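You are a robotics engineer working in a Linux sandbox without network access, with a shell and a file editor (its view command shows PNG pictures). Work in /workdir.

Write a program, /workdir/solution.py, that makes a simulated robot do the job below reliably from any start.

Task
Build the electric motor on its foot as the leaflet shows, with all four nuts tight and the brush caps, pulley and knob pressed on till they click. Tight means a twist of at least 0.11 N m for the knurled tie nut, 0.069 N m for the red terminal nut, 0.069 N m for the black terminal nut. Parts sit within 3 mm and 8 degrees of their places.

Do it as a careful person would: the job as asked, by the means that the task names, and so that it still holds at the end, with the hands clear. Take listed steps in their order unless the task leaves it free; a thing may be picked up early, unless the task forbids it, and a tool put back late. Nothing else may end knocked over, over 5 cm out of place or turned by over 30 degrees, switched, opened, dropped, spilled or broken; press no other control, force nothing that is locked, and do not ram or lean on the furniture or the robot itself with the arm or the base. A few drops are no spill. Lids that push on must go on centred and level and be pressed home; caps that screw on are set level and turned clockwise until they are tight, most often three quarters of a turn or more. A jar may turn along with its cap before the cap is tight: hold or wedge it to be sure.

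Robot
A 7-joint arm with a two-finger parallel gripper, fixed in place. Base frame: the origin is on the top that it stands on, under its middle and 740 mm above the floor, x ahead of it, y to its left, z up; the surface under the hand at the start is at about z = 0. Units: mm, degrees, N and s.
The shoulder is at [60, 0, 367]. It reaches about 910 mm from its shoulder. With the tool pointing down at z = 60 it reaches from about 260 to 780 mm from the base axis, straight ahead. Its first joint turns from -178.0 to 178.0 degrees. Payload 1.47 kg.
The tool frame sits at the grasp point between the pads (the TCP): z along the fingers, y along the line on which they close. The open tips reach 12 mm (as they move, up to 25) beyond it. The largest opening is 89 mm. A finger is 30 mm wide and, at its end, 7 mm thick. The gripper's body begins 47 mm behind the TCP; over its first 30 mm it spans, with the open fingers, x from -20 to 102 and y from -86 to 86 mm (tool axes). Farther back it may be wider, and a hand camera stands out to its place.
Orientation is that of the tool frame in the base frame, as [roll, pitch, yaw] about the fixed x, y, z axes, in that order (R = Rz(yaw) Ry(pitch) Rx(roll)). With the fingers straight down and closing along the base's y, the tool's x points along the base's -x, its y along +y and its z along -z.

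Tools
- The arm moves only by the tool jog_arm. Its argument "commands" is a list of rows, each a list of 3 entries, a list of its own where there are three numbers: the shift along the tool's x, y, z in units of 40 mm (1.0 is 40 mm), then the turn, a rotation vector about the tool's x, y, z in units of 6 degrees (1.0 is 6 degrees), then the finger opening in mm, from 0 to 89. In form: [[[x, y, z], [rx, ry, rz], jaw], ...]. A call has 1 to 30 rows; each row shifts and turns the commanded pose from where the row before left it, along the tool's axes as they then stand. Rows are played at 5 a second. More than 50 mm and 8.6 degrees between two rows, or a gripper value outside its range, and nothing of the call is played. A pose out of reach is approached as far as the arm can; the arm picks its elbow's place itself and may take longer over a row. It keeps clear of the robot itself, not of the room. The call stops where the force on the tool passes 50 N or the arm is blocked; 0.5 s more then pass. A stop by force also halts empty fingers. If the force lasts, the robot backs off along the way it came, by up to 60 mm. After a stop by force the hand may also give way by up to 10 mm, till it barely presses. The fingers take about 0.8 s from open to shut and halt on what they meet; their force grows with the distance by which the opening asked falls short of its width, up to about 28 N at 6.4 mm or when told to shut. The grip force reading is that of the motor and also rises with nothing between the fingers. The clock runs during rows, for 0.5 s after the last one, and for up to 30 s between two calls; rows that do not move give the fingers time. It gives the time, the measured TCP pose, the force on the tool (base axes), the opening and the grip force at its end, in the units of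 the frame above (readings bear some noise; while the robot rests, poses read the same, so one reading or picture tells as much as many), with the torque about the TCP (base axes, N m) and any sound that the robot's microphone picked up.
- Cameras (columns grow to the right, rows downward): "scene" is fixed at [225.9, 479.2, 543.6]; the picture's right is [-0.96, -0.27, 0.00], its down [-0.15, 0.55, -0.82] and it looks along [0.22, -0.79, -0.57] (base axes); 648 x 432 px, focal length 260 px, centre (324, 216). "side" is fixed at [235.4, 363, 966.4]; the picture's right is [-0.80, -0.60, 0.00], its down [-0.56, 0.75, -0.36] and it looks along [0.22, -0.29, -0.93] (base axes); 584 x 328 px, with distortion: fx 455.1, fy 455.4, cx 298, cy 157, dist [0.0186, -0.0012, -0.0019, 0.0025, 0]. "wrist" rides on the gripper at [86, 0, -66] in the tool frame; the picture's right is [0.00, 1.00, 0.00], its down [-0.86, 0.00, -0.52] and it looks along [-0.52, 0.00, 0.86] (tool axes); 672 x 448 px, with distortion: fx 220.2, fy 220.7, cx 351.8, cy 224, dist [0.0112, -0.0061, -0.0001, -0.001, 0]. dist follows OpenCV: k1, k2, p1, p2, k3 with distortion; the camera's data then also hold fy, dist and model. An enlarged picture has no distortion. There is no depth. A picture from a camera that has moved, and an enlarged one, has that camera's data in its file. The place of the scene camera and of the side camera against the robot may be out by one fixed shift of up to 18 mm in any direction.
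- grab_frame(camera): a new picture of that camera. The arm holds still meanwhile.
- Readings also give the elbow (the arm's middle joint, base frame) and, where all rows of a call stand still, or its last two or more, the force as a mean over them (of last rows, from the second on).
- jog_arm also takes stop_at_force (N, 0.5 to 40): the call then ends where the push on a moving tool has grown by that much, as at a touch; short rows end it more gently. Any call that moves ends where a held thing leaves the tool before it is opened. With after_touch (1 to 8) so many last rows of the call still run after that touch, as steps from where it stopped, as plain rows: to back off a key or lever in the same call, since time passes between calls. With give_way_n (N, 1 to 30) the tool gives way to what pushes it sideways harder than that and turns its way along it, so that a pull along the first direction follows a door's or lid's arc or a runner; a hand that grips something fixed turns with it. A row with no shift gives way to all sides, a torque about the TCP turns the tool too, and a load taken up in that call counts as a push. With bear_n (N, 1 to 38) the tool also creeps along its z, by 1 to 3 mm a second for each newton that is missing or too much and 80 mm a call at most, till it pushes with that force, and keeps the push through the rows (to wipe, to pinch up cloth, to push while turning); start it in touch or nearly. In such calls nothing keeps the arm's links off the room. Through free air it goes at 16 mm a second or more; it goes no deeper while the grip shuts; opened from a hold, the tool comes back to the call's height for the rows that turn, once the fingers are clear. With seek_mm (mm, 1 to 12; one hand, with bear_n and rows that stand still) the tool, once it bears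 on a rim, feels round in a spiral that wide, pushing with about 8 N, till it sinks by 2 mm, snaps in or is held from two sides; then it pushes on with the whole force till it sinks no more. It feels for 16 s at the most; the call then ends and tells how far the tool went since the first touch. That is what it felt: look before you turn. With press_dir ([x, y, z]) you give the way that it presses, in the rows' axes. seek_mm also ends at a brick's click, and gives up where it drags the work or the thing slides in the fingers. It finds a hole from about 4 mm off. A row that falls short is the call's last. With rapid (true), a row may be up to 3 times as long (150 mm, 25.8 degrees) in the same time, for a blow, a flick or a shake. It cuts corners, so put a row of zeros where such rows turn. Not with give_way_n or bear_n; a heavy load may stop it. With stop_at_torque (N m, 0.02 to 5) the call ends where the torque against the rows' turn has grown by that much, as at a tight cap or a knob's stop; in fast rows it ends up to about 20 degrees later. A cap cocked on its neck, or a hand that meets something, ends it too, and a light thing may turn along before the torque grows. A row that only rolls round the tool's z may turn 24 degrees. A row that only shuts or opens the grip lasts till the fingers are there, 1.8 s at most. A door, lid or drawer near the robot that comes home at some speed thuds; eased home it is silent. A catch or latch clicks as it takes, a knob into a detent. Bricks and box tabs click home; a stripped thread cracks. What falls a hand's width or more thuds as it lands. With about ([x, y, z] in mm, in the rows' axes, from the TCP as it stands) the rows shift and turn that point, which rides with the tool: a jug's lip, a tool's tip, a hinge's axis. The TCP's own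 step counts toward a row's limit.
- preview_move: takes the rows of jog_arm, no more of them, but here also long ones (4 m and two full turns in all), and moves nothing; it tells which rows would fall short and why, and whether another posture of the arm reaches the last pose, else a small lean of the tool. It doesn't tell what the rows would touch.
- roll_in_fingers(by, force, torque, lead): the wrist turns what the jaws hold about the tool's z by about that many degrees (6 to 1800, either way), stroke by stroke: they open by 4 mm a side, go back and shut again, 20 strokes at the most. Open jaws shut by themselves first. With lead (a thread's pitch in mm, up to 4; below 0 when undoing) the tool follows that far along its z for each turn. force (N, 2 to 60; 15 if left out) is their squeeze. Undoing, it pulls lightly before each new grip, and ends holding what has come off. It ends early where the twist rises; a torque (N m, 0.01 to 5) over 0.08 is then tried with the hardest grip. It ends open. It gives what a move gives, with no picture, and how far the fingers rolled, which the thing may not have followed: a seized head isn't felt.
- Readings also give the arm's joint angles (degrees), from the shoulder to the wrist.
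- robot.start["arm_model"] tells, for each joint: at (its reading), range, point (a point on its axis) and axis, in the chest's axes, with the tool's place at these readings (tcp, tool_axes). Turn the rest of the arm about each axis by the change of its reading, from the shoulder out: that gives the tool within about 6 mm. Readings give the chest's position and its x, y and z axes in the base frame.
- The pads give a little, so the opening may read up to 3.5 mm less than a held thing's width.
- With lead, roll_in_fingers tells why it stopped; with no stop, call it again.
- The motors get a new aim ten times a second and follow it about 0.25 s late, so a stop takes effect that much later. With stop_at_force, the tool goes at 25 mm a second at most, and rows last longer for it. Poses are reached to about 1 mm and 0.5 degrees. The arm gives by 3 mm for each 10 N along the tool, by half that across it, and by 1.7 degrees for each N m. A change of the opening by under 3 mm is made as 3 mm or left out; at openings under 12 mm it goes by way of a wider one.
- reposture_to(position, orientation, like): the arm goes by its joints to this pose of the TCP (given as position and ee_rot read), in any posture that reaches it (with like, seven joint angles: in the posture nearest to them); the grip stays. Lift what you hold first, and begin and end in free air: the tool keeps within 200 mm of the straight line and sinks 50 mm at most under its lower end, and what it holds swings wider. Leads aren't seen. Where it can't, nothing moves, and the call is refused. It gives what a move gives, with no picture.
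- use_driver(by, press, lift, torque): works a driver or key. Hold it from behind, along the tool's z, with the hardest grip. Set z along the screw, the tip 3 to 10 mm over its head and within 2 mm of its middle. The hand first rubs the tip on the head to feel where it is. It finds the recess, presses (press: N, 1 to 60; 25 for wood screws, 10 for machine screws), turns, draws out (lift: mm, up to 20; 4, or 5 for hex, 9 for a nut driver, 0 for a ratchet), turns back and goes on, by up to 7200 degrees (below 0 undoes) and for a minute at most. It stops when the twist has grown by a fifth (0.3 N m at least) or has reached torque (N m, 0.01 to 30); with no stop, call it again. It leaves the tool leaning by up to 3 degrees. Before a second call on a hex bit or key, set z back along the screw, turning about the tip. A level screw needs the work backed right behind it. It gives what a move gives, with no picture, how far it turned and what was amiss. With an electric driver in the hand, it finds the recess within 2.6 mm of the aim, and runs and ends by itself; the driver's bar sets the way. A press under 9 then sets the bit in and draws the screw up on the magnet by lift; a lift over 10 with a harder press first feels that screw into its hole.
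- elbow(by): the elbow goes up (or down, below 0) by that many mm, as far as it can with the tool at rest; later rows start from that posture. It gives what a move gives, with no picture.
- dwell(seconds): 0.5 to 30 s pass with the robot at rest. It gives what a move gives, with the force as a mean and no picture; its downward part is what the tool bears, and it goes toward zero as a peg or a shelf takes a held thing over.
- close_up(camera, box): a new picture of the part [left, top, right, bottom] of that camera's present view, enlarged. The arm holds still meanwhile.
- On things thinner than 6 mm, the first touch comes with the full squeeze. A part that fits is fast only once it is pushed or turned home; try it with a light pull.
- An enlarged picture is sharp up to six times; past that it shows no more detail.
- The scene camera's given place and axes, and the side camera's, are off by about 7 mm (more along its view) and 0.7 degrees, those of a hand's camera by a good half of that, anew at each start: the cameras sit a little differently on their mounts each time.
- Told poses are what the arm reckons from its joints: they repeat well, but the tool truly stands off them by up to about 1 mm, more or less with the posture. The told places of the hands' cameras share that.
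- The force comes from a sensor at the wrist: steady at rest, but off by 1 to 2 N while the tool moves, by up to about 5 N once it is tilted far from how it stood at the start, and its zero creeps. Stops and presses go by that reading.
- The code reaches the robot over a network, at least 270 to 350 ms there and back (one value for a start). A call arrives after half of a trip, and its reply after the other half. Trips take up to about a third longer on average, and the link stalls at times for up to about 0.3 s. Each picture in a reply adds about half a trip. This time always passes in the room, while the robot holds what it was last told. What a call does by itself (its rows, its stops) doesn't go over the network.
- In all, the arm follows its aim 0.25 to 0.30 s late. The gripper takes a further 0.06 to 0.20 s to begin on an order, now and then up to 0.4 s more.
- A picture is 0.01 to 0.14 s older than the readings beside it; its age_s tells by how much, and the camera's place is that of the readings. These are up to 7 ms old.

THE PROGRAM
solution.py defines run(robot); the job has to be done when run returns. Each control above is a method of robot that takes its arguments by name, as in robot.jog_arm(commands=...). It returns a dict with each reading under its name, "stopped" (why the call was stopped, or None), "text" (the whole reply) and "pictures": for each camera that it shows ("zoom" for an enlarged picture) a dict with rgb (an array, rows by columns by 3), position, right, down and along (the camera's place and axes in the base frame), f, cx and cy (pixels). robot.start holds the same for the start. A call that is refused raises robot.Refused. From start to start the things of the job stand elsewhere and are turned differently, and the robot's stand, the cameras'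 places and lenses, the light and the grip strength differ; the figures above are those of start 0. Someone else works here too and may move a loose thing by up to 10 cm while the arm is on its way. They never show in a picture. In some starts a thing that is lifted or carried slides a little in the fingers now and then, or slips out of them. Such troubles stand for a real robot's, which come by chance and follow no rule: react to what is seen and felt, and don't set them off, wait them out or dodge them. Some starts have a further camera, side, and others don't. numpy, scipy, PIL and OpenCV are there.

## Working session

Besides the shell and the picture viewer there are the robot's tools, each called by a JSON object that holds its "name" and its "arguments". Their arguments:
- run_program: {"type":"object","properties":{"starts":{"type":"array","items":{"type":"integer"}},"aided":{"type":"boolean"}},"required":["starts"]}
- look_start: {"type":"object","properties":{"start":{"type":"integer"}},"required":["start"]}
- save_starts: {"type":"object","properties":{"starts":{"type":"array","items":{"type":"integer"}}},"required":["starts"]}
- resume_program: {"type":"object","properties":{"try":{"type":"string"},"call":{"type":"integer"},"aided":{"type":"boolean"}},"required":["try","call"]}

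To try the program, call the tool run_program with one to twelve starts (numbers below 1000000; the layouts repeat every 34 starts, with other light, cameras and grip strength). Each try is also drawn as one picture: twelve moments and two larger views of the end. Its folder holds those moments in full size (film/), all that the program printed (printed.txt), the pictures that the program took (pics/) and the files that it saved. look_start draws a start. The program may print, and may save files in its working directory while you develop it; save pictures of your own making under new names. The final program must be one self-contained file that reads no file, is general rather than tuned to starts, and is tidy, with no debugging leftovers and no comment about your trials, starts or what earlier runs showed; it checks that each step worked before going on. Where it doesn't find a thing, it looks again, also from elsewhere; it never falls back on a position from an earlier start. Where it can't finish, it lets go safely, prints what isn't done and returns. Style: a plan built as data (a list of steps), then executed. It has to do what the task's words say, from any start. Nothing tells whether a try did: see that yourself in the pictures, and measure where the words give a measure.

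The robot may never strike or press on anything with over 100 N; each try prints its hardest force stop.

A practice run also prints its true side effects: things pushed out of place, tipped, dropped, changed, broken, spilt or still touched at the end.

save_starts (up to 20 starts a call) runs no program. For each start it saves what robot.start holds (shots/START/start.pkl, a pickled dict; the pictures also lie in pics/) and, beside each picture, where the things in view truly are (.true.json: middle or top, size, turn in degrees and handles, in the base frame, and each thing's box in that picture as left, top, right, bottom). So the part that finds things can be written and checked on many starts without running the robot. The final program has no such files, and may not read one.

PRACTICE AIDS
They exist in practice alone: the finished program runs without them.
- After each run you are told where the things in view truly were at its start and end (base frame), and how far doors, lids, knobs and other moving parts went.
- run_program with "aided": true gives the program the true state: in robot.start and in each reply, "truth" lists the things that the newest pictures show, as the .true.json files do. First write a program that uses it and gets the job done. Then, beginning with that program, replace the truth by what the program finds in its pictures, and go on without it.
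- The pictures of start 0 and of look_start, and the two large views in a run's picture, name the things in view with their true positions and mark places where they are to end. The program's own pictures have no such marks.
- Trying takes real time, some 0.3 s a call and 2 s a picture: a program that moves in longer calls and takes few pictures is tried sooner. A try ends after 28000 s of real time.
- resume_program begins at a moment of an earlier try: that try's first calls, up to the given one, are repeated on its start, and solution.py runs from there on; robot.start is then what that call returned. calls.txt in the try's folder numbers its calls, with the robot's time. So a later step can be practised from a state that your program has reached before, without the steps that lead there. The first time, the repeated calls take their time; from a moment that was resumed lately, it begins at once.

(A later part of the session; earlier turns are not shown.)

```bash
cd /workdir && cat src/00_head.py src/10_geometry.py src/20_shapes.py src/25_plan.py
```

```text
"""Builds the electric motor on its foot, step by step as the leaflet shows."""

from collections import namedtuple
from functools import lru_cache
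from itertools import islice

import cv2
import numpy as np
from scipy import ndimage
from scipy.optimize import least_squares
from scipy.spatial.transform import Rotation
# ---------------------------------------------------------------- geometry

UP = np.array([0.0, 0.0, 1.0])


def vec(*parts):
    return np.hstack(parts).astype(float)


def unit(v):
    return v / np.maximum(np.linalg.norm(v, axis=-1, keepdims=True), 1e-12)


def wrap(angle, period=360.0):
    return (angle + period / 2) % period - period / 2


def bearing(v):
    return float(np.degrees(np.arctan2(v[1], v[0])))


def turn(degrees):
    """The rotation matrix of a rotation vector given in degrees."""
    return cv2.Rodrigues(np.radians(np.asarray(degrees, float)))[0]


def turn_of(matrix):
    return np.degrees(Rotation.from_matrix(matrix).as_rotvec())


def spin(yaw):
    return turn([0, 0, yaw])


def pointing_down(yaw):
    """Tool axes with the fingers straight down and the camera's side at this bearing."""
    return spin(yaw) @ np.diag([1.0, -1.0, -1.0])


class Pose:
    """A place and three axes; calling it carries points out of its frame."""

    def __init__(self, p=(0, 0, 0), R=None):
        self.p = np.array(p, float)
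        self.R = np.eye(3) if R is None else np.array(R, float)

    def __call__(self, points):
        return np.asarray(points, float) @ self.R.T + self.p

    def __mul__(self, other):
        return Pose(self(other.p), self.R @ other.R)

    def inside(self, points):
        return (np.asarray(points, float) - self.p) @ self.R

    def inverse(self):
        return Pose(-self.p @ self.R, self.R.T)

    def shifted(self, shift):
        return Pose(self.p + shift, self.R)

    def raised(self, height):
        return self.shifted(height * UP)

    def at_height(self, z):
        return Pose(vec(self.p[:2], z), self.R)

    def towards(self, other, share):
        return Pose(self.p + share * (other.p - self.p), self.R @ turn(share * turn_of(self.R.T @ other.R)))

    def apart(self, other):
        return np.linalg.norm(other.p - self.p), np.linalg.norm(turn_of(self.R.T @ other.R))

    @property
    def yaw(self):
        return bearing(self.R[:, 0])

    @property
    def lean(self):
        return float(np.degrees(np.arccos(np.clip(self.R[2, 2], -1, 1))))


def flat(x, y, z=0.0, yaw=0.0):
    return Pose([x, y, z], spin(yaw))


def ring(radius, count):
    angle = (np.arange(count) + 0.5) * 2 * np.pi / count
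    return radius * np.stack([np.cos(angle), np.sin(angle)], 1)


def lattice(*axes):
    return np.stack(np.meshgrid(*axes, indexing='ij'), -1)


def spread(low, high, step):
    return np.linspace(low, high, int(np.ceil((high - low) / step)) + 1)


def with_z(xy, z):
    xy = np.asarray(xy, float)
    return np.concatenate([xy, np.broadcast_to(np.asarray(z, float), xy.shape[:-1])[..., None]], -1)


class Solid:
    """An upright prism, round (a radius) or a polygon (anticlockwise), with round holes (x, y, radius).

    marks tells which of its edges a picture shows well: t top rim, b bottom rim, s sides, h holes.
    """

    def __init__(self, outline, low, high, at=(0, 0), holes=(), marks='tbsh'):
        self.round = np.isscalar(outline)
        self.corners = (ring(outline, 24) if self.round else np.array(outline, float)) + at
        self.middle = self.corners.mean(0)
        self.radius = np.linalg.norm(self.corners - self.middle, axis=1).max()
        self.low, self.high, self.holes, self.marks = low, high, holes, marks

    def beyond(self, xy):
        """How far these points lie outside the outline (below 0 inside)."""
        if self.round:
            return np.linalg.norm(xy - self.middle, axis=-1) - self.radius
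        side = np.roll(self.corners, -1, 0) - self.corners
        rel = xy[..., None, :] - self.corners
        along = np.clip((rel * side).sum(-1) / (side * side).sum(-1), 0, 1)
        distance = np.linalg.norm(rel - along[..., None] * side, axis=-1).min(-1)
        straddles = (rel[..., 1] >= 0) != (rel[..., 1] >= side[:, 1])
        left = (rel[..., 0] * side[:, 1] - rel[..., 1] * side[:, 0]) * np.sign(side[:, 1]) < 0
        return np.where((straddles & left).sum(-1) % 2 == 1, -distance, distance)

    def distance(self, points):
        out = self.beyond(points[..., :2])
        over = np.maximum(points[..., 2] - self.high, self.low - points[..., 2])
        return np.hypot(np.maximum(out, 0), np.maximum(over, 0)) + np.minimum(np.maximum(out, over), 0)

    def hides(self, points, eye, slack=-0.15):
        """Whether the solid, grown by slack, stands between these points and the eye."""
        ray = eye - points
        rise = np.where(np.abs(ray[:, 2]) < 1e-6, 1e-6, ray[:, 2])
        ends = (np.array([[self.low - slack], [self.high + slack]]) - points[:, 2]) / rise
        first, last = np.clip(ends.min(0), 0, 1), np.clip(ends.max(0), 0, 1)
        across, offset = ray[:, :2], points[:, :2] - self.middle
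        nearest = np.clip(-(offset * across).sum(1) / ((across * across).sum(1) + 1e-9), first, last)
        hit = (last > first) & (np.linalg.norm(offset + nearest[:, None] * across, axis=1) < self.radius + slack)
        if not self.round and hit.any():
            share = first[hit, None] + (last - first)[hit, None] * np.linspace(0, 1, 9)
            hit[hit] = self.beyond(points[hit, None, :2] + share[..., None] * across[hit, None]).min(1) < slack
        return hit

    def rim(self, step):
        """Points along the outline and the way that it runs there."""
        if self.round:
            return circle_rim(self.middle, self.radius, step)
        points, ways = [], []
        for a, b in zip(self.corners, np.roll(self.corners, -1, 0)):
            count = max(1, int(np.linalg.norm(b - a) / step))
            points.append(a + (b - a) * ((np.arange(count) + 0.5) / count)[:, None])
            ways.append(np.tile(unit(b - a), (count, 1)))
        return np.vstack(points), np.vstack(ways)

    def skin(self, step):
        """Points all over its outside."""
        low, high = self.corners.min(0), self.corners.max(0)
        face = lattice(*[spread(a, b, step) for a, b in zip(low, high)]).reshape(-1, 2)
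        face = face[self.beyond(face) < 0.01]
        rim = self.rim(step)[0]
        return np.vstack([with_z(face, self.low), with_z(face, self.high)]
                         + [with_z(rim, z) for z in spread(self.low, self.high, step)])

    def edges(self, eye, step):
        """Lists of (points, directions) on the edges that face the eye."""
        found = []
        xy, way = self.rim(step)
        facing = ((eye[:2] - xy) * way[:, ::-1] * [1, -1]).sum(1) > 0
        for mark, z, open_side in (('t', self.high, eye[2] > self.high), ('b', self.low, eye[2] < self.low)):
            if mark in self.marks:
                keep = facing | open_side
                found.append((with_z(xy[keep], z), with_z(way[keep], 0)))
        if 'h' in self.marks and not self.low <= eye[2] <= self.high:
            for x, y, radius in self.holes:
                xy, way = circle_rim(np.array([x, y]), radius, step * 0.6)
                found.append((with_z(xy, self.high if eye[2] > self.high else self.low), with_z(way, 0)))
        reach = np.linalg.norm(eye[:2] - self.middle)
        if 's' in self.marks and self.round and reach > 2 * self.radius:
            to_eye, sine = unit(eye[:2] - self.middle), self.radius / reach
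            count = max(1, int((self.high - self.low) * reach / np.linalg.norm(eye - vec(self.middle, 0)) / step))
            z = self.low + (self.high - self.low) * (np.arange(count) + 0.5) / count
            for side in (-1, 1):
                out = sine * to_eye + side * np.sqrt(1 - sine ** 2) * to_eye[::-1] * [-1, 1]
                found.append((with_z(np.tile(self.middle + self.radius * out, (count, 1)), z), np.tile(UP, (count, 1))))
        return found


def circle_rim(centre, radius, step):
    out = ring(1.0, max(10, int(2 * np.pi * radius / step)))
    return centre + radius * out, out[:, ::-1] * [-1, 1]


def slab(length, width, corner=0.0):
    x, y = length / 2, width / 2
    if not corner:
        return [(x, -y), (x, y), (-x, y), (-x, -y)]
    return mirrored([(x - corner, -y), (x, corner - y), (x, y - corner), (x - corner, y)])


def mirrored(half):
    return list(half) + [(-x, y) for x, y in reversed(half)]


def hidden(points, eye, screens, slack=-0.15):
    """Which points the (pose, solids) pairs hide from the eye."""
    out = np.zeros(len(points), bool)
    for pose, solids in screens:
        local, local_eye = pose.inside(points), pose.inside(eye)
        for solid in solids:
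            out |= solid.hides(local, local_eye, slack)
    return out
# ---------------------------------------------------------------- the kit

PLATE_TOP = 14.0
ROD, PIN, HOLDER, FRONT = 42.0, (24.0, 41.0), 13.0, -52.0
RED_POST, BLACK_POST, SWITCH_POST = (-58.0, FRONT), (-14.0, FRONT), (48.0, FRONT)


def post(radius, low, tip, flat_radius, at=(0, 0)):
    """A pin with a pointed end."""
    return [Solid(radius, low, tip - 2.2, at, marks='s'), Solid(flat_radius, tip - 2.2, tip, at, marks='t')]


FOOT = [Solid(slab(152, 132, 3), 0, 13, (0, -6.3), marks=''),
        Solid(slab(146, 126, 3), 13, PLATE_TOP, (0, -6.3), marks=''),
        Solid(slab(190, 18), 0, 5, marks=''),
        Solid(9, PLATE_TOP, 24, holes=[(0, 0, 2.2)]),
        Solid(11, PLATE_TOP, 19, RED_POST), Solid(11, PLATE_TOP, 19, BLACK_POST),
        Solid(17, PLATE_TOP, 17, SWITCH_POST),
        *post(2.5, 19, 26, 1.4, RED_POST), *post(2.5, 19, 26, 1.4, BLACK_POST), *post(2, 17, 38, 0.9, SWITCH_POST),
        *post(2.5, PLATE_TOP, 75, 1.4, (-ROD, 0)), *post(2.5, PLATE_TOP, 75, 1.4, (ROD, 0)),
        *post(2, PLATE_TOP, 34, 0.9, (-PIN[0], PIN[1])), *post(2, PLATE_TOP, 34, 0.9, PIN)]
FOOT_HOLES = np.array([(12.7 * i, 12.7 * j - 6.0, PLATE_TOP - 0.5) for i in range(-5, 6) for j in range(-4, 5)
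                       if (j > -3 or 0 <= i <= 2) and not (j in (0, 1) and abs(i) in (0, 3))])

TERMINAL_NUT = [Solid(9.3, 0, 1.5, holes=[(0, 0, 2.7), (0, 0, 4.5)], marks='bh'),
                Solid(9.3, 1.5, 12, holes=[(0, 0, 2.85)], marks='tsh')]
SHAPES = {
    'steel spacer': [Solid(6.9, 0, 11.9, holes=[(0, 0, 3)])],
    'brass spacer': [Solid(6.9, 0, 15.9, holes=[(0, 0, 3)])],
    'field core': [Solid(mirrored([(30, -27), (52, -14), (52, 14), (41, 20.5), (41, 50), (38, 53), (30.5, 53),
                                   (30.5, 27)]), 0, 18, holes=[(-ROD, 0, 2.8), (ROD, 0, 2.8), (0, 0, 19.5)])],
    'field coil': [Solid(slab(11, 24, 1.5), 0, 43, (x, 0), [(x, 0, 2.4)]) for x in (-24, 24)]
    + [Solid(slab(37, 17), 13, 29, marks='')],
    'armature': [Solid(17, 33, 39.6, marks='ts'), Solid(18, 12, 29, marks='bs'), Solid(2, 0, 12, marks=''),
                 *post(2, 39.6, 86, 0.9)],
    'brush plate': [Solid(mirrored([(16, -24), (53, -9), (53, 9), (16, 24)]), 0, 2.9, marks='th',
                          holes=[(-ROD, 0, 2.9), (ROD, 0, 2.9), (0, 0, 2.4)])]
    + [Solid(4.8, 2.9, 11, (0, y), [(0, y, 3.3)], marks='th') for y in (-HOLDER, HOLDER)],
    'tie nut': [Solid(9.6, 0.8, 10, holes=[(0, 0, 2.8)]), Solid(8.3, 0, 0.8, holes=[(0, 0, 2.8)], marks='bh')],
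    'carbon brush': [Solid(3, 0, 16), Solid(3, 16, 24, marks='ts')],
    'brush cap': [Solid(7, 0, 1, holes=[(0, 0, 5.2)], marks='bh'), Solid(7, 1, 16.5, marks='ts')],
    'pulley': [Solid(13, 0, 2, holes=[(0, 0, 2.4)], marks='bh'), Solid(13, 2, 9.3, marks='t'), Solid(6, 9.3, 12.8)],
    'red nut': TERMINAL_NUT,
    'black nut': TERMINAL_NUT,
    'switch wheel': [Solid(15.5, 0, 2.5, marks='t'), Solid(6.8, 2.5, 12, holes=[(0, 0, 2.4)])],
    'switch knob': [Solid(8, 0, 11.5, holes=[(0, 0, 2.4)]), Solid(6.5, 11.5, 13, marks='t')],
    'brush block': [Solid(slab(72, 28, 3), 0, 12)],
    'spare block': [Solid(slab(48, 48, 3), 0, 13, holes=[(0, 0, 2.2)])],
}

PLATE_REST = [Solid(slab(70, 44), 0, 9)]
ALIKE_ENDS = ('steel spacer', 'brass spacer', 'field core', 'field coil')

# Lightness, red against green and yellow against blue of each kind (of a brush's copper end), as against the bench.
PAINTS = {
    'steel spacer': (-0.2, 0.02, 0.01), 'brass spacer': (-0.3, 0.15, 0.38), 'field core': (-0.15, 0.05, 0.04),
    'field coil': (-0.6, 0.39, 0.18), 'armature': (-0.35, 0.18, 0.11), 'brush plate': (-0.25, 0.37, 0.17),
    'tie nut': (-0.1, 0.13, 0.42), 'carbon brush': (-0.4, 0.35, 0.28), 'brush cap': (-0.65, 0.02, 0.01),
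    'pulley': (-0.2, -0.27, 0.02), 'red nut': (-0.45, 0.67, 0.03), 'black nut': (-0.65, 0.02, 0.01),
    'switch wheel': (0, 0.43, 0.4), 'switch knob': (0, 0.08, 0.15), 'brush block': (0, 0.3, 0.35),
    'spare block': (0, 0.3, 0.35),
}

# How things may rest, as (tilt, height of what they rest on): the usual way first, then on a side or upside down.
RESTS = {kind: [((0, 0), 0), ((0, 90), 0), ((0, 180), 0)] for kind in SHAPES}
RESTS.update({
    'field core': [((0, 0), 0), ((0, 180), 0)],
    'field coil': [((0, 0), 0), ((90, 0), 0), ((180, 0), 0)],
    'armature': [((0, 0), 0), ((0, 35), 0), ((0, 90), 0)],
    'brush plate': [((0, 0), 9), ((0, 0), 0), ((0, 180), 0)],
    'carbon brush': [((0, 90), 0), ((0, 0), 0)],
    'brush block': [((0, 0), 0)], 'spare block': [((0, 0), 0)],
})
# How a part is gripped: across this width, the finger tips this high over its underside (a leaning hand's lower
# corner no lower than floor), closing along this bearing of its own frame (None for round parts). The pads can
# touch it between the two heights of span, at this x of the part. A spare grip only serves to move it into the open.
Grip = namedtuple('Grip', 'width tips floor closing span x', defaults=(0,))
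GRIPS = {
    'steel spacer': Grip(13.8, 2, 1.6, None, (0, 12)),
    'brass spacer': Grip(13.8, 3, 1.6, None, (0, 16)),
    'field core': Grip(54, 3, 1.6, 90, (0, 18)),
    'field coil': Grip(59, 32.5, 32, 0, (26, 43)),
    'armature': Grip(4, 52, 44, None, (48, 82)),
    'brush plate': Grip(48, -3, -7.4, 90, (0, 3)),
    'tie nut': Grip(19.2, 2, 1.6, None, (1, 10)),
    'carbon brush': Grip(6, 14, 13, None, (4, 24)),
    'brush cap': Grip(14, 4, 2, None, (0, 16)),
    'pulley': Grip(26, 1.6, 1.6, None, (0, 9)),
    'red nut': Grip(19.4, 2.5, 1.6, None, (0, 12)),
    'black nut': Grip(19.4, 2.5, 1.6, None, (0, 12)),
    'switch wheel': Grip(13.6, 4.2, 4, None, (3, 12)),
    'switch knob': Grip(16, 2.5, 1.6, None, (0, 11.5)),
}
SPARE_GRIPS = {'field coil': [Grip(24, 22, 12, 90, (5, 43), x) for x in (-24, 24)]}

# ---------------------------------------------------------------- the plan

# A step sets a part at a place of the foot. Its underside meets the pin or hole at the height entry, is let go at
# rest and ends at seat: by itself, screwed down to a torque (N m), or pressed till it clicks.
Step = namedtuple('Step', 'part at entry rest seat torque click', defaults=(0, False))
PLAN = [
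    Step('steel spacer', (-ROD, 0), 75, 14, 14),
    Step('steel spacer', (ROD, 0), 75, 14, 14),
    Step('field core', (0, 0), 75, 26, 26),
    Step('brass spacer', (-ROD, 0), 75, 44, 44),
    Step('brass spacer', (ROD, 0), 75, 44, 44),
    Step('field coil', (0, PIN[1]), 34, 14, 14),
    Step('armature', (0, 0), 34, 16, 16),
    Step('brush plate', (0, 0), 102, 60, 60),
    Step('tie nut', (-ROD, 0), 75, 68, 63, torque=0.15),
    Step('tie nut', (ROD, 0), 75, 68, 63, torque=0.15),
    Step('carbon brush', (0, HOLDER), 71, 60, 55.6),
    Step('carbon brush', (0, -HOLDER), 71, 60, 55.6),
    Step('brush cap', (0, HOLDER), 79.6, 67.2, 66, click=True),
    Step('brush cap', (0, -HOLDER), 79.6, 67.2, 66, click=True),
    Step('pulley', (0, 0), 102, 93.5, 92.3, click=True),
    Step('black nut', BLACK_POST, 26, 24, 19, torque=0.11),
    Step('red nut', RED_POST, 26, 24, 19, torque=0.11),
    Step('switch wheel', SWITCH_POST, 38, 17, 17),
    Step('switch knob', SWITCH_POST, 38, 30.4, 29.3, click=True),
]
```

```bash
cd /workdir && cat src/30_view.py src/40_arm.py src/45_eye.py
```

```text
# ---------------------------------------------------------------- pictures

class View:
    """A picture with its camera. The mount corrects the camera's told place."""

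    def __init__(self, picture, mount=None, screens=()):
        self.rgb = np.ascontiguousarray(picture['rgb'])
        u, _, vt = np.linalg.svd(np.stack([picture['right'], picture['down'], picture['along']], 1))
        self.told = Pose(picture['position'], u @ vt)
        self.camera = self.told * (mount or Pose())
        self.focal = np.array([picture['f'], picture.get('fy', picture['f'])], float)
        self.centre = np.array([picture['cx'], picture['cy']], float) - 0.5
        self.dist = picture.get('dist')
        self.size = np.array(self.rgb.shape[1::-1])
        self.screens = list(screens)

    @property
    def eye(self):
        return self.camera.p

    def project(self, points, camera=None):
        local = (camera or self.camera).inside(points)
        xy = local[..., :2] / np.maximum(local[..., 2:], 1e-3)
        if self.dist is not None:
            k1, k2, p1, p2, k3 = self.dist
            x, y = xy[..., 0], xy[..., 1]
            r = np.minimum(x * x + y * y, 4.0)
            xy = xy * (1 + r * (k1 + r * (k2 + r * k3)))[..., None] + (r < 4.0)[..., None] * np.stack(
                [2 * p1 * x * y + p2 * (r + 2 * x * x), p1 * (r + 2 * y * y) + 2 * p2 * x * y], -1)
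        return np.clip(xy * self.focal + self.centre, -1e4, 1e4)

    def on_level(self, pixels, z):
        """Where the rays of these pixels meet the level z."""
        xy = (np.asarray(pixels, float) - self.centre) / self.focal
        ray = with_z(xy, 1) @ self.camera.R.T
        return self.eye + ray * ((z - self.eye[2]) / ray[..., 2])[..., None]

    def holds(self, pixels, margin=2):
        return ((pixels >= margin) & (pixels <= self.size - 1 - margin)).all(-1)

    def scale(self, point):
        """Pixels to the millimetre at this point."""
        return self.focal[0] / max(self.camera.inside(point)[2], 1.0)

    @lru_cache(maxsize=8)
    def tone(self, blur):
        """The picture, smoothed, on a scale on which light and shade keep a contrast's size."""
        return np.log(cv2.GaussianBlur(self.rgb.astype(np.float32), (0, 0), blur) + 24)

    def sample(self, pixels, image=None):
        image = self.rgb if image is None else image
        grid = pixels.reshape(-1, pixels.shape[-2], 2).astype(np.float32)
        rows = [cv2.remap(image, grid[i:i + 30000], None, cv2.INTER_LINEAR, borderMode=cv2.BORDER_REPLICATE)
                for i in range(0, len(grid), 30000)]
        return np.concatenate(rows).reshape(pixels.shape[:-1] + image.shape[2:])

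    def edges(self, solids, pose, step, screens=()):
        """Points (in the thing's frame) on its edges in plain sight, and the edges' normals in the picture."""
        eye = pose.inside(self.eye)
        found = [edge for solid in solids for edge in solid.edges(eye, step)]
        points, ways = np.vstack([edge[0] for edge in found]), np.vstack([edge[1] for edge in found])
        pixels = self.project(pose(points))
        keep = self.holds(pixels, 4) & ~hidden(points, eye, [(Pose(), solids)])
        keep &= ~hidden(pose(points), self.eye, self.screens + list(screens), 0.4)
        along = unit(self.project(pose(points + 0.1 * ways)) - pixels)
        return points[keep], along[keep, ::-1] * [-1, 1]

    def contrast(self, pixels, normals, offsets, blur):
        """The colour step across each edge at these offsets along its normal, smoothed along the edge."""
        along = normals[:, ::-1] * [1, -1]
        line = pixels[:, None] + normals[:, None] * offsets[None, :, None]
        image, step = self.tone(blur), 0
        for slide in (-1.2 * blur, 1.2 * blur):
            centre = line + slide * along[:, None]
            step = step + (self.sample(centre + blur * normals[:, None], image)
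                           - self.sample(centre - blur * normals[:, None], image))
        return np.linalg.norm(step, axis=-1) / 2

    def find_edges(self, pixels, normals, reach):
        """For each expected edge, the offset in pixels of the likeliest true one, and its contrast."""
        blur = 1.0 if reach < 9 else 2.0
        offsets = np.arange(-np.ceil(reach) - 1, np.ceil(reach) + 1.1, 0.5 * blur)
        step = self.contrast(pixels, normals, offsets, blur)
        before, here, after = step[:, :-2], step[:, 1:-1], step[:, 2:]
        merit = ((here >= before) & (here > after)) * np.sqrt(here) * np.exp(-0.7 * (offsets[1:-1] / reach) ** 2)
        rows, best = np.arange(len(pixels)), merit.argmax(1)
        before, here, after = before[rows, best], here[rows, best], after[rows, best]
        between = 0.5 * (before - after) / np.minimum(before + after - 2 * here, -1e-6)
        return offsets[best + 1] + np.clip(between, -1, 1) * 0.5 * blur, here * (merit.max(1) > 0)


Fit = namedtuple('Fit', 'pose support seen')
FAINT = 0.035


def sharpness(view, solids, pose, screens=()):
    """For points on a thing's edges, how sharply the picture shows them (0 to 1) and how much they tell of its height."""
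    points, normals = view.edges(solids, pose, sum(2 * solid.radius for solid in solids) / 130, screens)
    if not len(points):
        return np.zeros((2, 0))
    pixels = view.project(pose(points))
    steps = view.contrast(pixels, normals, np.array([-1, -0.25, 0, 0.25, 1]) * view.scale(pose.p), 1.0)
    ridge = np.maximum(steps[:, 1:4].max(1) - steps[:, [0, 4]].mean(1), 0)
    return np.stack([ridge / (ridge + 2 * FAINT), (unit(view.project(pose(points) + UP) - pixels) * normals).sum(1) ** 2])


def nudged(pose, change):
    return Pose(pose.p + change[:3], turn(change[3:]) @ pose.R)


def steps_from(reach):
    """Ever smaller distances within which to look for an edge."""
    return [size for size in (4, 2.5, 1.5, 1, 0.6, 0.4) if size <= reach]


def fit_edges(views, solids, pose, freedom, reaches, screens=()):
    """Moves a thing till its edges lie on the pictures' edges.

    freedom gives, for shifts along and turns about the base's axes, how far each may plausibly go (0: fixed).
    The support is the share of its edges that the pictures bear out.
    """
    freedom = np.array(freedom, float)
    free = np.flatnonzero(freedom)
    change, support, seen = np.zeros(6), 0.0, 0
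    step = max(0.8, sum(np.ptp(solid.corners, axis=0).max() for solid in solids) / 110)
    for reach in reaches:
        now, rows, gaps, strengths = nudged(pose, change), [], [], []
        for view in views:
            points, normals = view.edges(solids, now, step, screens)
            if len(points):
                pixels, scale = view.project(now(points)), view.scale(now.p)
                offsets, strength = view.find_edges(pixels, normals, max(reach * scale, 1.5))
                slopes = [((view.project(nudged(pose, change + 0.01 * np.eye(6)[i])(points)) - pixels)
                           * normals).sum(1) / 0.01 for i in free]
                width = max(reach * scale / 3, 0.6)
                rows.append(np.stack(slopes, 1) / width)
                gaps.append(offsets / width)
                strengths.append(strength)
        seen = sum(map(len, gaps))
        if seen < 12:
            return Fit(now, 0.0, seen)
        rows, gaps, strength = np.vstack(rows), np.hstack(gaps), np.hstack(strengths)
        trust, move = np.clip(strength / (3 * FAINT), 0, 1) ** 2, np.zeros(len(free))
        for _ in range(8):
            weight = 0.25 * trust / (1 + (gaps - rows @ move) ** 2) ** 1.5
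            move = np.linalg.solve(rows.T @ (rows * weight[:, None]) + np.diag(freedom[free] ** -2.0),
                                   rows.T @ (weight * gaps) - change[free] / freedom[free] ** 2)
        change[free] += move
        support = float(np.mean((np.abs(gaps - rows @ move) < 1.6) * np.clip(strength / FAINT - 0.7, 0, 1)))
    return Fit(nudged(pose, change), support, seen)
# ---------------------------------------------------------------- the arm

WIDEST = 89.0
TWIST_LIMIT = 160.0


class Trouble(Exception):
    """A step did not work out as planned."""


def tip_reach(gap):
    """How far the finger tips reach beyond the TCP at this opening."""
    return np.sqrt(55.0 ** 2 - (gap / 2 - 9) ** 2) - 30.0


def hand_boxes(gap, narrowest=None):
    """The hand as boxes [low corner, high corner] in the tool frame, over a range of openings."""
    narrowest = gap if narrowest is None else narrowest
    inner, outer = narrowest / 2, gap / 2
    tip, short = max(tip_reach(gap), tip_reach(narrowest)), min(tip_reach(gap), tip_reach(narrowest))
    finger = [(16, 0, 7, 11, 0), (16, 0, 15, 43, 10.5), (15, 2, 20, 53, 42), (15, 2, 36, 76, 51), (8, 30, 55, 100, 60)]
    boxes = []
    for x, near, far, back, front in finger:
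        boxes.append([(-x, inner + near, short - back), (x, outer + far, tip - front)])
        boxes.append([(-x, -outer - far, short - back), (x, -inner - near, tip - front)])
    return np.array(boxes + [[(-28, -53, -90), (28, 53, -47)], [(-39, -53, -160), (39, 53, -90)],
                             [(-63, -19, -130), (-30, 19, -88)], [(74, -18, -110), (116, 18, -70)],
                             [(30, -8, -140), (90, 8, -92)], [(-46, -46, -300), (46, 46, -160)]], float)


def hand_solids(gap):
    return [Solid(slab(*(high - low)[:2]), low[2], high[2], (low + high)[:2] / 2) for low, high in hand_boxes(gap)[:11]]


@lru_cache(maxsize=None)
def hand_points(gap, narrowest):
    """Points on those faces of the hand that can meet something under it."""
    points = []
    for low, high in hand_boxes(gap, narrowest):
        step = 2.0 if high[2] > -20 else 3.8 if high[2] > -130 else 9.0
        x, y, z = [spread(a, b, step) for a, b in zip(low, high)]
        points += [lattice(x, y, z[-1:]).reshape(-1, 3), lattice(x[[0, -1]], y, z[::2]).reshape(-1, 3)]
    return np.vstack(points)


def swing_of(tool):
    """The rotation vector, level, that leans a tool pointing straight down into this one."""
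    axis = np.cross(-UP, tool.R[:, 2])
    return unit(axis) * np.degrees(np.arctan2(np.linalg.norm(axis), -tool.R[2, 2]))


def heading_of(tool):
    return bearing((turn(-swing_of(tool)) @ tool.R)[:, 0])


def postures_between(first, last):
    return first + spread(0, 1, 2.5 / max(np.abs(last - first)[:-1].max(), 25))[:, None] * (last - first)


class Linkage:
    """What the arm's joints can do."""

    def __init__(self, start):
        model, chest = start['arm_model'], Pose(start['chest position'], np.transpose(start['chest axes']))
        self.at, self.limits = np.array(model['at']), np.array(model['range'])
        self.points, self.axes = chest(model['point']), np.array(model['axis']) @ chest.R.T
        self.tool = chest * Pose(model['tcp'], np.transpose(model['tool_axes']))
        self.shoulder, elbow, wrist = self.points[[1, 3, 5]]
        self.longest = np.linalg.norm(elbow - self.shoulder) + np.linalg.norm(wrist - elbow)
        self.hand_length = (self.tool.p - wrist) @ self.axes[6]
        self.wrist_offset = np.linalg.norm(np.cross(self.tool.p - wrist, self.axes[6]))

    def place(self, joints):
        """The tool's pose and the joints' points and axes in this posture."""
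        carry, points, axes = Pose(), [], []
        for point, axis, change in zip(self.points, self.axes, joints - self.at):
            points.append(carry(point))
            axes.append(carry.R @ axis)
            swung = turn(axis * change)
            carry = carry * Pose(point - swung @ point, swung)
        return carry * self.tool, np.array(points), np.array(axes)

    def posture(self, tool, near=None):
        """The joint angles for a pose, near those given or with elbow and wrist rolled least; None if there are none."""
        first = vec(self.bearing_of(self.wrist_of(tool)), 20, 0, 110, 0, 50, -self.twist_of(tool)) if near is None else near
        joints, stiffness = first, np.array([0, 0, 60.0, 0, 30.0, 0, 0])
        for _ in range(40):
            now, points, axes = self.place(joints)
            miss = vec(tool.p - now.p, 200 * np.radians(turn_of(tool.R @ now.R.T)))
            slopes = np.hstack([np.cross(axes, now.p - points), 200 * axes])
            step = np.degrees(np.linalg.solve(slopes @ slopes.T + np.diag(stiffness + 40),
                                              slopes @ miss - stiffness * np.radians(joints - first)))
            joints = joints + step / max(1, np.abs(step).max() / 25)
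            if np.abs(step).max() < 0.3:
                break
        within = (joints > self.limits[:, 0] + 4).all() and (joints < self.limits[:, 1] - 4).all()
        return joints if np.linalg.norm(miss) < 4 and (within or near is not None) else None

    def forearm(self, joints):
        """Points around the forearm's sides and underside."""
        elbow, wrist = self.place(joints)[1][[3, 5]]
        line = wrist + np.linspace(0, 1, 12)[:, None] * (elbow - wrist)
        return (line[:, None] + np.vstack([with_z(ring(50, 8), -20), [0, 0, -55]])).reshape(-1, 3)

    def bearing_of(self, point):
        return bearing(point - self.shoulder)

    def twist_of(self, tool):
        """The camera's side against the way out from the shoulder; the last joint can't pass 180 degrees."""
        return wrap(heading_of(tool) - self.bearing_of(tool.p))

    def wrist_of(self, tool):
        out, along = spin(self.bearing_of(tool.p))[:, 0], tool.R[:, 2]
        return tool.p - self.hand_length * along - self.wrist_offset * unit(out - (out @ along) * along)

    def slack(self, tool):
        """By how much the arm could still stretch at this pose, and fold without the elbow swinging far back."""
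        span = self.wrist_of(tool) - self.shoulder
        nearest = 125 + 0.6 * np.clip(span[2] + 50, 0, 260)
        return self.longest - 6 - np.linalg.norm(span), span @ spin(self.bearing_of(tool.p))[:, 0] - nearest

    def within_reach(self, tool):
        """The nearest pose, in or out from the shoulder, that the arm reaches with ease."""
        out = spin(self.bearing_of(tool.p))[:, 0]
        for _ in range(150):
            stretch, fold = self.slack(tool)
            if stretch > 4 and fold > 0:
                break
            tool = tool.shifted(out * (3 if fold <= 0 else -3))
        return tool


class Arm:
    """Moves the hand through poses of the base frame and keeps the latest readings."""

    def __init__(self, robot):
        self.robot, self.linkage, self.sounds = robot, Linkage(robot.start), []
        self.read(robot.start)
        self.aim, self.jaw = self.tool, min(self.gap, WIDEST)

    def read(self, reply):
        self.tool = Pose(reply['position'], Rotation.from_euler('xyz', reply['ee_rot'], degrees=True).as_matrix())
        self.gap, self.joints, self.stopped = reply['finger_gap'], np.array(reply['joint angles']), reply['stopped']
        self.force = np.array(reply.get('mean force', reply['contact_force']), float)
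        self.sounds += [line for line in reply['text'].splitlines() if line.startswith('heard')]

    def rows(self, path, step):
        """Rows of jog_arm through a path of poses, finger openings (numbers) and pauses (None)."""
        rows, here = [], self.aim
        for item in path:
            if not isinstance(item, Pose):
                self.jaw = self.jaw if item is None else float(np.clip(item, 0, WIDEST))
                rows.append([[0, 0, 0], [0, 0, 0], self.jaw])
                continue
            start, (shift, angle) = here, here.apart(item)
            count = int(max(1, np.ceil(shift / step), np.ceil(angle / 8.3)))
            for i in range(count):
                there = start.towards(item, (i + 1) / count)
                rows.append([(here.inside(there.p) / 40).tolist(), (turn_of(here.R.T @ there.R) / 6).tolist(), self.jaw])
                here = there
        return rows, here

    def play(self, *path, step=40.0, bound=False, **options):
        """Goes along the path. Returns whether the arm got to its end unstopped.

        In free air the measured pose corrects the reckoning of the commanded one; not so where the hand is bound.
        """
        rows, goal = self.rows(path, step)
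        for i in range(0, len(rows), 30):
            self.read(self.robot.jog_arm(commands=rows[i:i + 30], **options))
            if self.stopped:
                break
        shift, angle = goal.apart(self.tool)
        arrived = not self.stopped and shift < 6 and angle < 3
        self.aim = goal.towards(self.tool, 0 if options or bound else 0.25) if arrived else self.tool
        return arrived

    def go(self, *path, **manner):
        """Goes along a path on which nothing is to be met."""
        if not self.play(*path, **manner):
            raise Trouble('the arm was held up on its way')

    def bear(self, force, rows, **options):
        """Presses straight down with this force, however the hand leans."""
        self.play(*[None] * rows, bear_n=force, press_dir=(-self.tool.R[2]).tolist(), **options)
        self.aim = self.tool

    def back_off(self, height):
        """Goes straight up out of a touch."""
        self.play(self.aim.raised(height), None, step=6)
        self.aim = self.tool

    def settle(self, goal, within=0.45):
        """Brings the measured pose close to the goal; the joints stick a little, so each try starts from above."""
        for _ in range(3):
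            miss = goal.p - self.tool.p
            if np.linalg.norm(miss[:2]) < within and abs(miss[2]) < 0.8 and goal.apart(self.tool)[1] < 0.45:
                break
            aim = Pose(self.aim.p + 0.7 * miss, turn(0.7 * turn_of(goal.R @ self.tool.R.T)) @ self.aim.R)
            self.play(aim.raised(3), aim, None)

    def swing(self, goal):
        """Goes by the joints to the goal, through air that is known to be free, and takes the upright posture."""
        like = self.linkage.posture(goal)
        if like is None:
            raise Trouble('a pose is out of reach')
        angles = Rotation.from_matrix(goal.R).as_euler('xyz', degrees=True)
        try:
            self.read(self.robot.reposture_to(position=goal.p.tolist(), orientation=angles.tolist(), like=like.tolist()))
            self.aim = self.tool
        except self.robot.Refused:
            self.go(*[self.linkage.place(joints)[0] for joints in postures_between(self.joints, like)[1:-1]], goal)
        if self.stopped:
            raise Trouble('the arm was held up on its way')
# ---------------------------------------------------------------- the cameras

class Eye:
    """Takes pictures and knows how the hand's camera sits."""

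    def __init__(self, robot, arm):
        self.robot, self.arm, self.mount = robot, arm, Pose()
        self.wide = {name: View(picture) for name, picture in robot.start['pictures'].items()}
        self.seat = arm.tool.inverse() * self.wide['wrist'].told

    def camera_at(self, tool):
        return tool * self.seat * self.mount

    def view_of(self, picture, camera):
        if camera != 'wrist':
            return View(picture)
        return View(picture, self.mount, [(self.arm.tool, hand_solids(self.arm.gap))])

    def frame(self, camera='wrist'):
        return self.view_of(self.robot.grab_frame(camera=camera)['pictures'][camera], camera)

    def enlarged(self, middle, zoom, camera='wrist'):
        size = self.wide[camera].size
        half = size / zoom / 2
        middle = np.clip(middle, half, size - half)
        reply = self.robot.close_up(camera=camera, box=vec(middle - half, middle + half).round(2).tolist())
        return self.view_of(reply['pictures']['zoom'], camera)

    def look_at(self, point, span, camera='wrist'):
        """A close-up that shows at least this many millimetres around the point, top to bottom."""
        wide = self.wide[camera]
        pose = self.camera_at(self.arm.tool) if camera == 'wrist' else wide.camera
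        zoom = np.clip(wide.size[1] * pose.inside(point)[2] / (wide.focal[0] * span), 1.05, 6)
        return self.enlarged(wide.project(point, pose) + 0.5, zoom, camera)

    def stance(self, point, height, heading, lean=0.0, back=40.0):
        """A pose for looking at a point: the camera's side at this heading, the TCP that far back from the point."""
        axes = pointing_down(heading) @ turn([0, lean, 0])
        return self.arm.linkage.within_reach(Pose(point - axes @ [back, 0, height], axes))
```

```bash
cd /workdir && cat src/50_foot.py src/60_room.py
```

```text
# ---------------------------------------------------------------- the foot and the hand camera's mount

def opponent(rgb):
    """Lightness, red against green and yellow against blue, each free of the light's strength."""
    tone = np.log(rgb.astype(np.float32) + 24)
    return np.stack([tone.mean(-1), tone[..., 0] - tone[..., 1], tone[..., 1] - tone[..., 2]], -1)


def foot_colours(xy):
    """The foot from above, as opponent colours against the bench."""
    patches = [(FOOT[0], (0, 0.3, 0.5)), (FOOT[1], (-0.5, 0.08, 0.03)), (FOOT[3], (0.1, 0.2, 0.8)),
               (FOOT[4], (0, 0.9, 0.1)), (FOOT[6], (-0.2, 0.5, 0.25))]
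    colours = np.zeros(xy.shape[:-1] + (3,), np.float32)
    for solid, colour in patches:
        colours[solid.beyond(xy) < 0] = colour
    return colours


def guess_feet(view, count=3):
    """The places on the bench that look most like the foot, with their likeness."""
    cell, weights = 3.0, np.float32([0.35, 1.0, 0.7])
    grid = lattice(np.arange(-300, 951, cell), np.arange(-900, 901, cell))
    points = with_z(grid, PLATE_TOP + 2)
    pixels = view.project(points)
    inside = view.holds(pixels) & (view.camera.inside(points)[..., 2] > 50)
    plan = opponent(view.sample(pixels)) * weights
    plan[~inside] = np.median(plan[inside], 0)
    plan += np.random.default_rng(0).normal(0, 0.02, plan.shape).astype(np.float32)
    patch = lattice(*[np.arange(-96, 97, cell)] * 2)
    best, best_yaw = -1.0, 0.0
    for yaw in range(0, 360, 8):
        template = cv2.GaussianBlur(foot_colours(patch @ spin(yaw)[:2, :2]) * weights, (0, 0), 1.0)
        likeness = cv2.matchTemplate(plan, template, cv2.TM_CCOEFF_NORMED)
        best_yaw, best = np.where(likeness > best, yaw, best_yaw), np.maximum(best, likeness)
    peaks = np.argwhere(best == ndimage.maximum_filter(best, 21))
    peaks = sorted(map(tuple, peaks), key=lambda peak: -best[peak])[:count]
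    half = len(patch) // 2
    return [(float(best[i, j]), flat(*grid[i + half, j + half], 0, best_yaw[i, j])) for i, j in peaks]


def lay_on_holes(view, foot):
    """The pose near this one that has the bearing on a brass spot and the holes on wood-coloured ones."""
    cell, half = 0.5, 90
    near = lattice(*[np.arange(-36.0, 37)] * 2)
    rgb = cv2.GaussianBlur(view.sample(view.project(foot(with_z(near, 22)))).astype(np.float32), (0, 0), 5)
    foot = foot * flat(*near.reshape(-1, 2)[(rgb[..., 1] - rgb[..., 2]).argmax()])
    patch = with_z(lattice(*[np.arange(-half, half, cell)] * 2), FOOT_HOLES[0, 2])
    wood = opponent(view.sample(view.project(foot(patch))))[..., 1:].sum(-1)
    spots = np.clip(cv2.GaussianBlur(wood, (0, 0), 1.3 / cell) - cv2.GaussianBlur(wood, (0, 0), 3.5 / cell), -0.1, 0.1)
    shifts = lattice(*[np.arange(-5, 5.1, 0.5)] * 2).reshape(-1, 2)
    best = (-np.inf, foot)
    for yaw in np.arange(-9, 9.1):
        for scale in np.arange(0.92, 1.09, 0.02):
            holes = scale * FOOT_HOLES[:, :2] @ spin(yaw)[:2, :2].T
            index = np.clip(np.round((shifts[:, None] + holes + half) / cell).astype(int), 0, len(spots) - 1)
            score = spots[index[..., 0], index[..., 1]].mean(1)
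            if score.max() > best[0]:
                best = (score.max(), foot * flat(*shifts[score.argmax()], 0, yaw))
    return best[1]


def find_holes(view, foot, screens=()):
    """The foot's holes that the picture shows near their expected places: their points and pixels."""
    patch = with_z(lattice(*[np.arange(-5.5, 5.6, 0.25)] * 2), 0)
    radius = np.linalg.norm(patch, axis=-1)
    centres = foot(FOOT_HOLES)
    clear = ~hidden(centres, view.eye, [(foot, FOOT[3:])] + view.screens + list(screens), 2.0)
    for _ in range(2):
        pixels = view.project(centres[:, None, None] + patch)
        rgb = view.sample(pixels).astype(float)
        wood = rgb[..., 0] - rgb[..., 2]
        ground = np.median(wood[:, radius > 4], 1)[:, None, None]
        peak = np.percentile(wood[:, radius < 4], 93, 1)[:, None, None]
        share = (wood - ground) / np.maximum(peak - ground, 1)
        spot = np.clip(2 * share - 0.5, 0, 1) * (radius < 4.5)
        area = spot.sum((1, 2))
        centres = centres + (spot[..., None] * patch).sum((1, 2)) / np.maximum(area, 1)[:, None]
    good = (clear & view.holds(pixels).all((1, 2)) & ((peak - ground).ravel() > 9) & (np.abs(area / 16 - 12.5) < 5)
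            & (np.percentile(share[:, radius > 4], 97, 1) < 0.4))
    return FOOT_HOLES[good], view.project(centres[good])


def fit_foot(views, foot, mount):
    """Fits the foot's place and the camera's mount to the holes. Also gives how many holes agree in each view."""
    state = vec(mount.p, turn_of(mount.R), foot.p[:2], foot.yaw)
    usual = np.array([5, 5, 10, 0.5, 0.5, 0.5])

    def poses(x):
        return flat(x[6], x[7], 0, x[8]), Pose(x[:3], turn(x[3:6]))

    def misses(x, sightings):
        place, seat = poses(x)
        return [(view.project(place(points), view.told * seat) - pixels) / view.scale(place.p)
                for view, (points, pixels) in zip(views, sightings)]

    for rough in (True, False):
        foot, mount = poses(state)
        for view in views:
            view.camera = view.told * mount
        sightings = [find_holes(view, lay_on_holes(view, foot) if rough else foot) for view in views]
        state = least_squares(lambda x: vec(np.vstack(misses(x, sightings)).ravel(), 0.6 * x[:6] / usual),
                              state, loss='soft_l1', f_scale=0.4).x
    return *poses(state), [int((np.linalg.norm(miss, axis=1) < 0.9).sum()) for miss in misses(state, sightings)]
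# ---------------------------------------------------------------- room for the hand

SKY, LEAFLET_TOP, WALL = 330.0, 275.0, 400
STAND = [Solid(slab(284, 354), 73, 102, (0, 45)), Solid(112, 0, 75),
         Solid(55, 100, 120, (-113, 172)), Solid(38, 100, 900, (-113, 172))]
ROBOT = STAND + [Solid(65, 100, 120, (60, 0)), Solid(55, 100, 300, (60, 0)), Solid(88, 290, 450, (60, 0))]


def disc(radius):
    span = np.arange(-np.floor(radius), radius + 0.01)
    return (np.linalg.norm(lattice(span, span), axis=-1) <= radius + 0.3).astype(np.uint8)


class Room:
    """How high things stand around the foot, millimetre by millimetre, and where the robot's stand is."""

    CORNER, SIZE, MARGINS = np.array([-640, -520]), (1280, 1040), (12, 6, 3, 1.5, 0)

    def __init__(self, foot, ground=LEAFLET_TOP, bodies=()):
        """ground holds the heights of what has no model, bodies are (pose, solids) pairs."""
        self.foot = foot
        heights = np.zeros(self.SIZE, np.float32) + ground
        heights[:, WALL - self.CORNER[1]:] = 2000
        for pose, solids in bodies:
            place = foot.inverse() * pose
            for solid in solids:
                if place.lean < 5:
                    cover = self.cover(place(with_z(solid.corners, solid.high)))
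                    np.maximum(heights, place.p[2] + solid.high, out=heights, where=cover)
                else:
                    points = place(solid.skin(0.7))
                    np.maximum.at(heights, self.cells(points), points[:, 2])
        self.levels = [cv2.dilate(heights, disc(margin)) for margin in self.MARGINS]

    @classmethod
    def cells(cls, points):
        return tuple(np.clip(np.round(points[:, :2] - cls.CORNER).astype(int), 0, np.array(cls.SIZE) - 1).T)

    @classmethod
    def cover(cls, outline):
        corners = ((outline[:, 1::-1] - cls.CORNER[::-1]) * 8).astype(np.int32)
        return cv2.fillPoly(np.zeros(cls.SIZE, np.uint8), [corners], 1, shift=3) > 0

    def around(self, points, headroom=0.4, fixed=ROBOT):
        """The widest margin that is free around these points; below 0, how deep they reach into something."""
        near = points[(np.abs(points[:, :2] - [0, 45]) < [185, 205]).all(1)]
        to_stand = min(solid.distance(near).min() for solid in fixed) if len(near) else np.inf
        points = self.foot.inside(points)
        cells, lowest = self.cells(points), points[:, 2] - headroom
        for margin, level in zip(self.MARGINS, self.levels):
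            depth = max((level[cells] - lowest).max(), margin - to_stand)
            if depth <= 0:
                return margin
        return -depth

    def free_spots(self, reach):
        """Points of the bare bench, each with the distance to the nearest thing, where that is over reach."""
        clear = cv2.distanceTransform(np.uint8(self.levels[-1] == 0), cv2.DIST_L2, 5)
        spots = with_z(lattice(spread(-400, 300, 20), spread(-260, 200, 20)).reshape(-1, 2), 0)
        spots, clear = self.foot(spots), clear[self.cells(spots)]
        clear = np.minimum(clear, STAND[0].beyond(spots[:, :2]) - 60)
        return spots[clear > reach], clear[clear > reach]

    def along(self, poses, body, headroom=0.4):
        return min([self.around(pose(body), headroom) for pose in poses], default=self.MARGINS[0])


def way_up(linkage, room, pose, height, body):
    """Poses from this one up to the height: straight up where there is room, else drawing back along the fingers."""
    back, ways = pose.R[:2, 2] / min(pose.R[2, 2], -0.5), []
    rises = spread(0, max(height - pose.p[2], 0), 12)[1:]
    wanted = min(room.around(pose(body)), 3)
    for slant in (0, 1, 2):
        way = [linkage.within_reach(pose.shifted(vec(slant * back * np.clip(rise - 6, 0, 130), rise))) for rise in rises]
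        ways.append((room.along(way, body), -slant, way))
        if ways[-1][0] >= wanted or np.linalg.norm(back) < 0.1:
            break
    return max(ways)[2]


def approachable(linkage, room, tool, body):
    return linkage.posture(tool) is not None and room.along(way_up(linkage, room, tool, tool.p[2] + 120, body), body) >= 0


def plan_route(arm, room, goal, body):
    """Poses up from the hand and down to the goal, no higher than it takes to swing the body's points across."""
    linkage, start, routes = arm.linkage, arm.aim, []
    lowest = max(start.p[2], goal.p[2])
    for height in spread(lowest, max(lowest, SKY + 40), 20):
        up = [start] + way_up(linkage, room, start, height, body)
        down = way_up(linkage, room, goal, height, body)[::-1] + [goal]
        first, last = linkage.posture(up[-1], arm.joints), linkage.posture(down[0])
        if first is None or last is None:
            continue
        margin = min(min(room.around(linkage.place(joints)[0](body), 16), room.around(linkage.forearm(joints), 16, STAND))
                     for joints in postures_between(first, last))
        routes.append((margin, -height, up, down))
        if margin >= room.MARGINS[0]:
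            break
    if not routes or max(routes)[0] < -8:
        raise Trouble('the way is blocked')
    return max(routes)[2:]


def travel(arm, room, goal, opening=None, load=None):
    """Brings the hand up, across and down to the goal: empty with this opening, or holding the load's points."""
    widths = np.round([arm.gap, arm.gap if opening is None else opening])
    body = hand_points(widths.max() + 1, widths.min())
    up, down = plan_route(arm, room, goal, body if load is None else np.vstack([body, load]))
    arm.go(*up[2::2], up[-1], *([] if opening is None else [opening]))
    arm.swing(down[0])
    arm.go(*down[2::2], goal, None)
```

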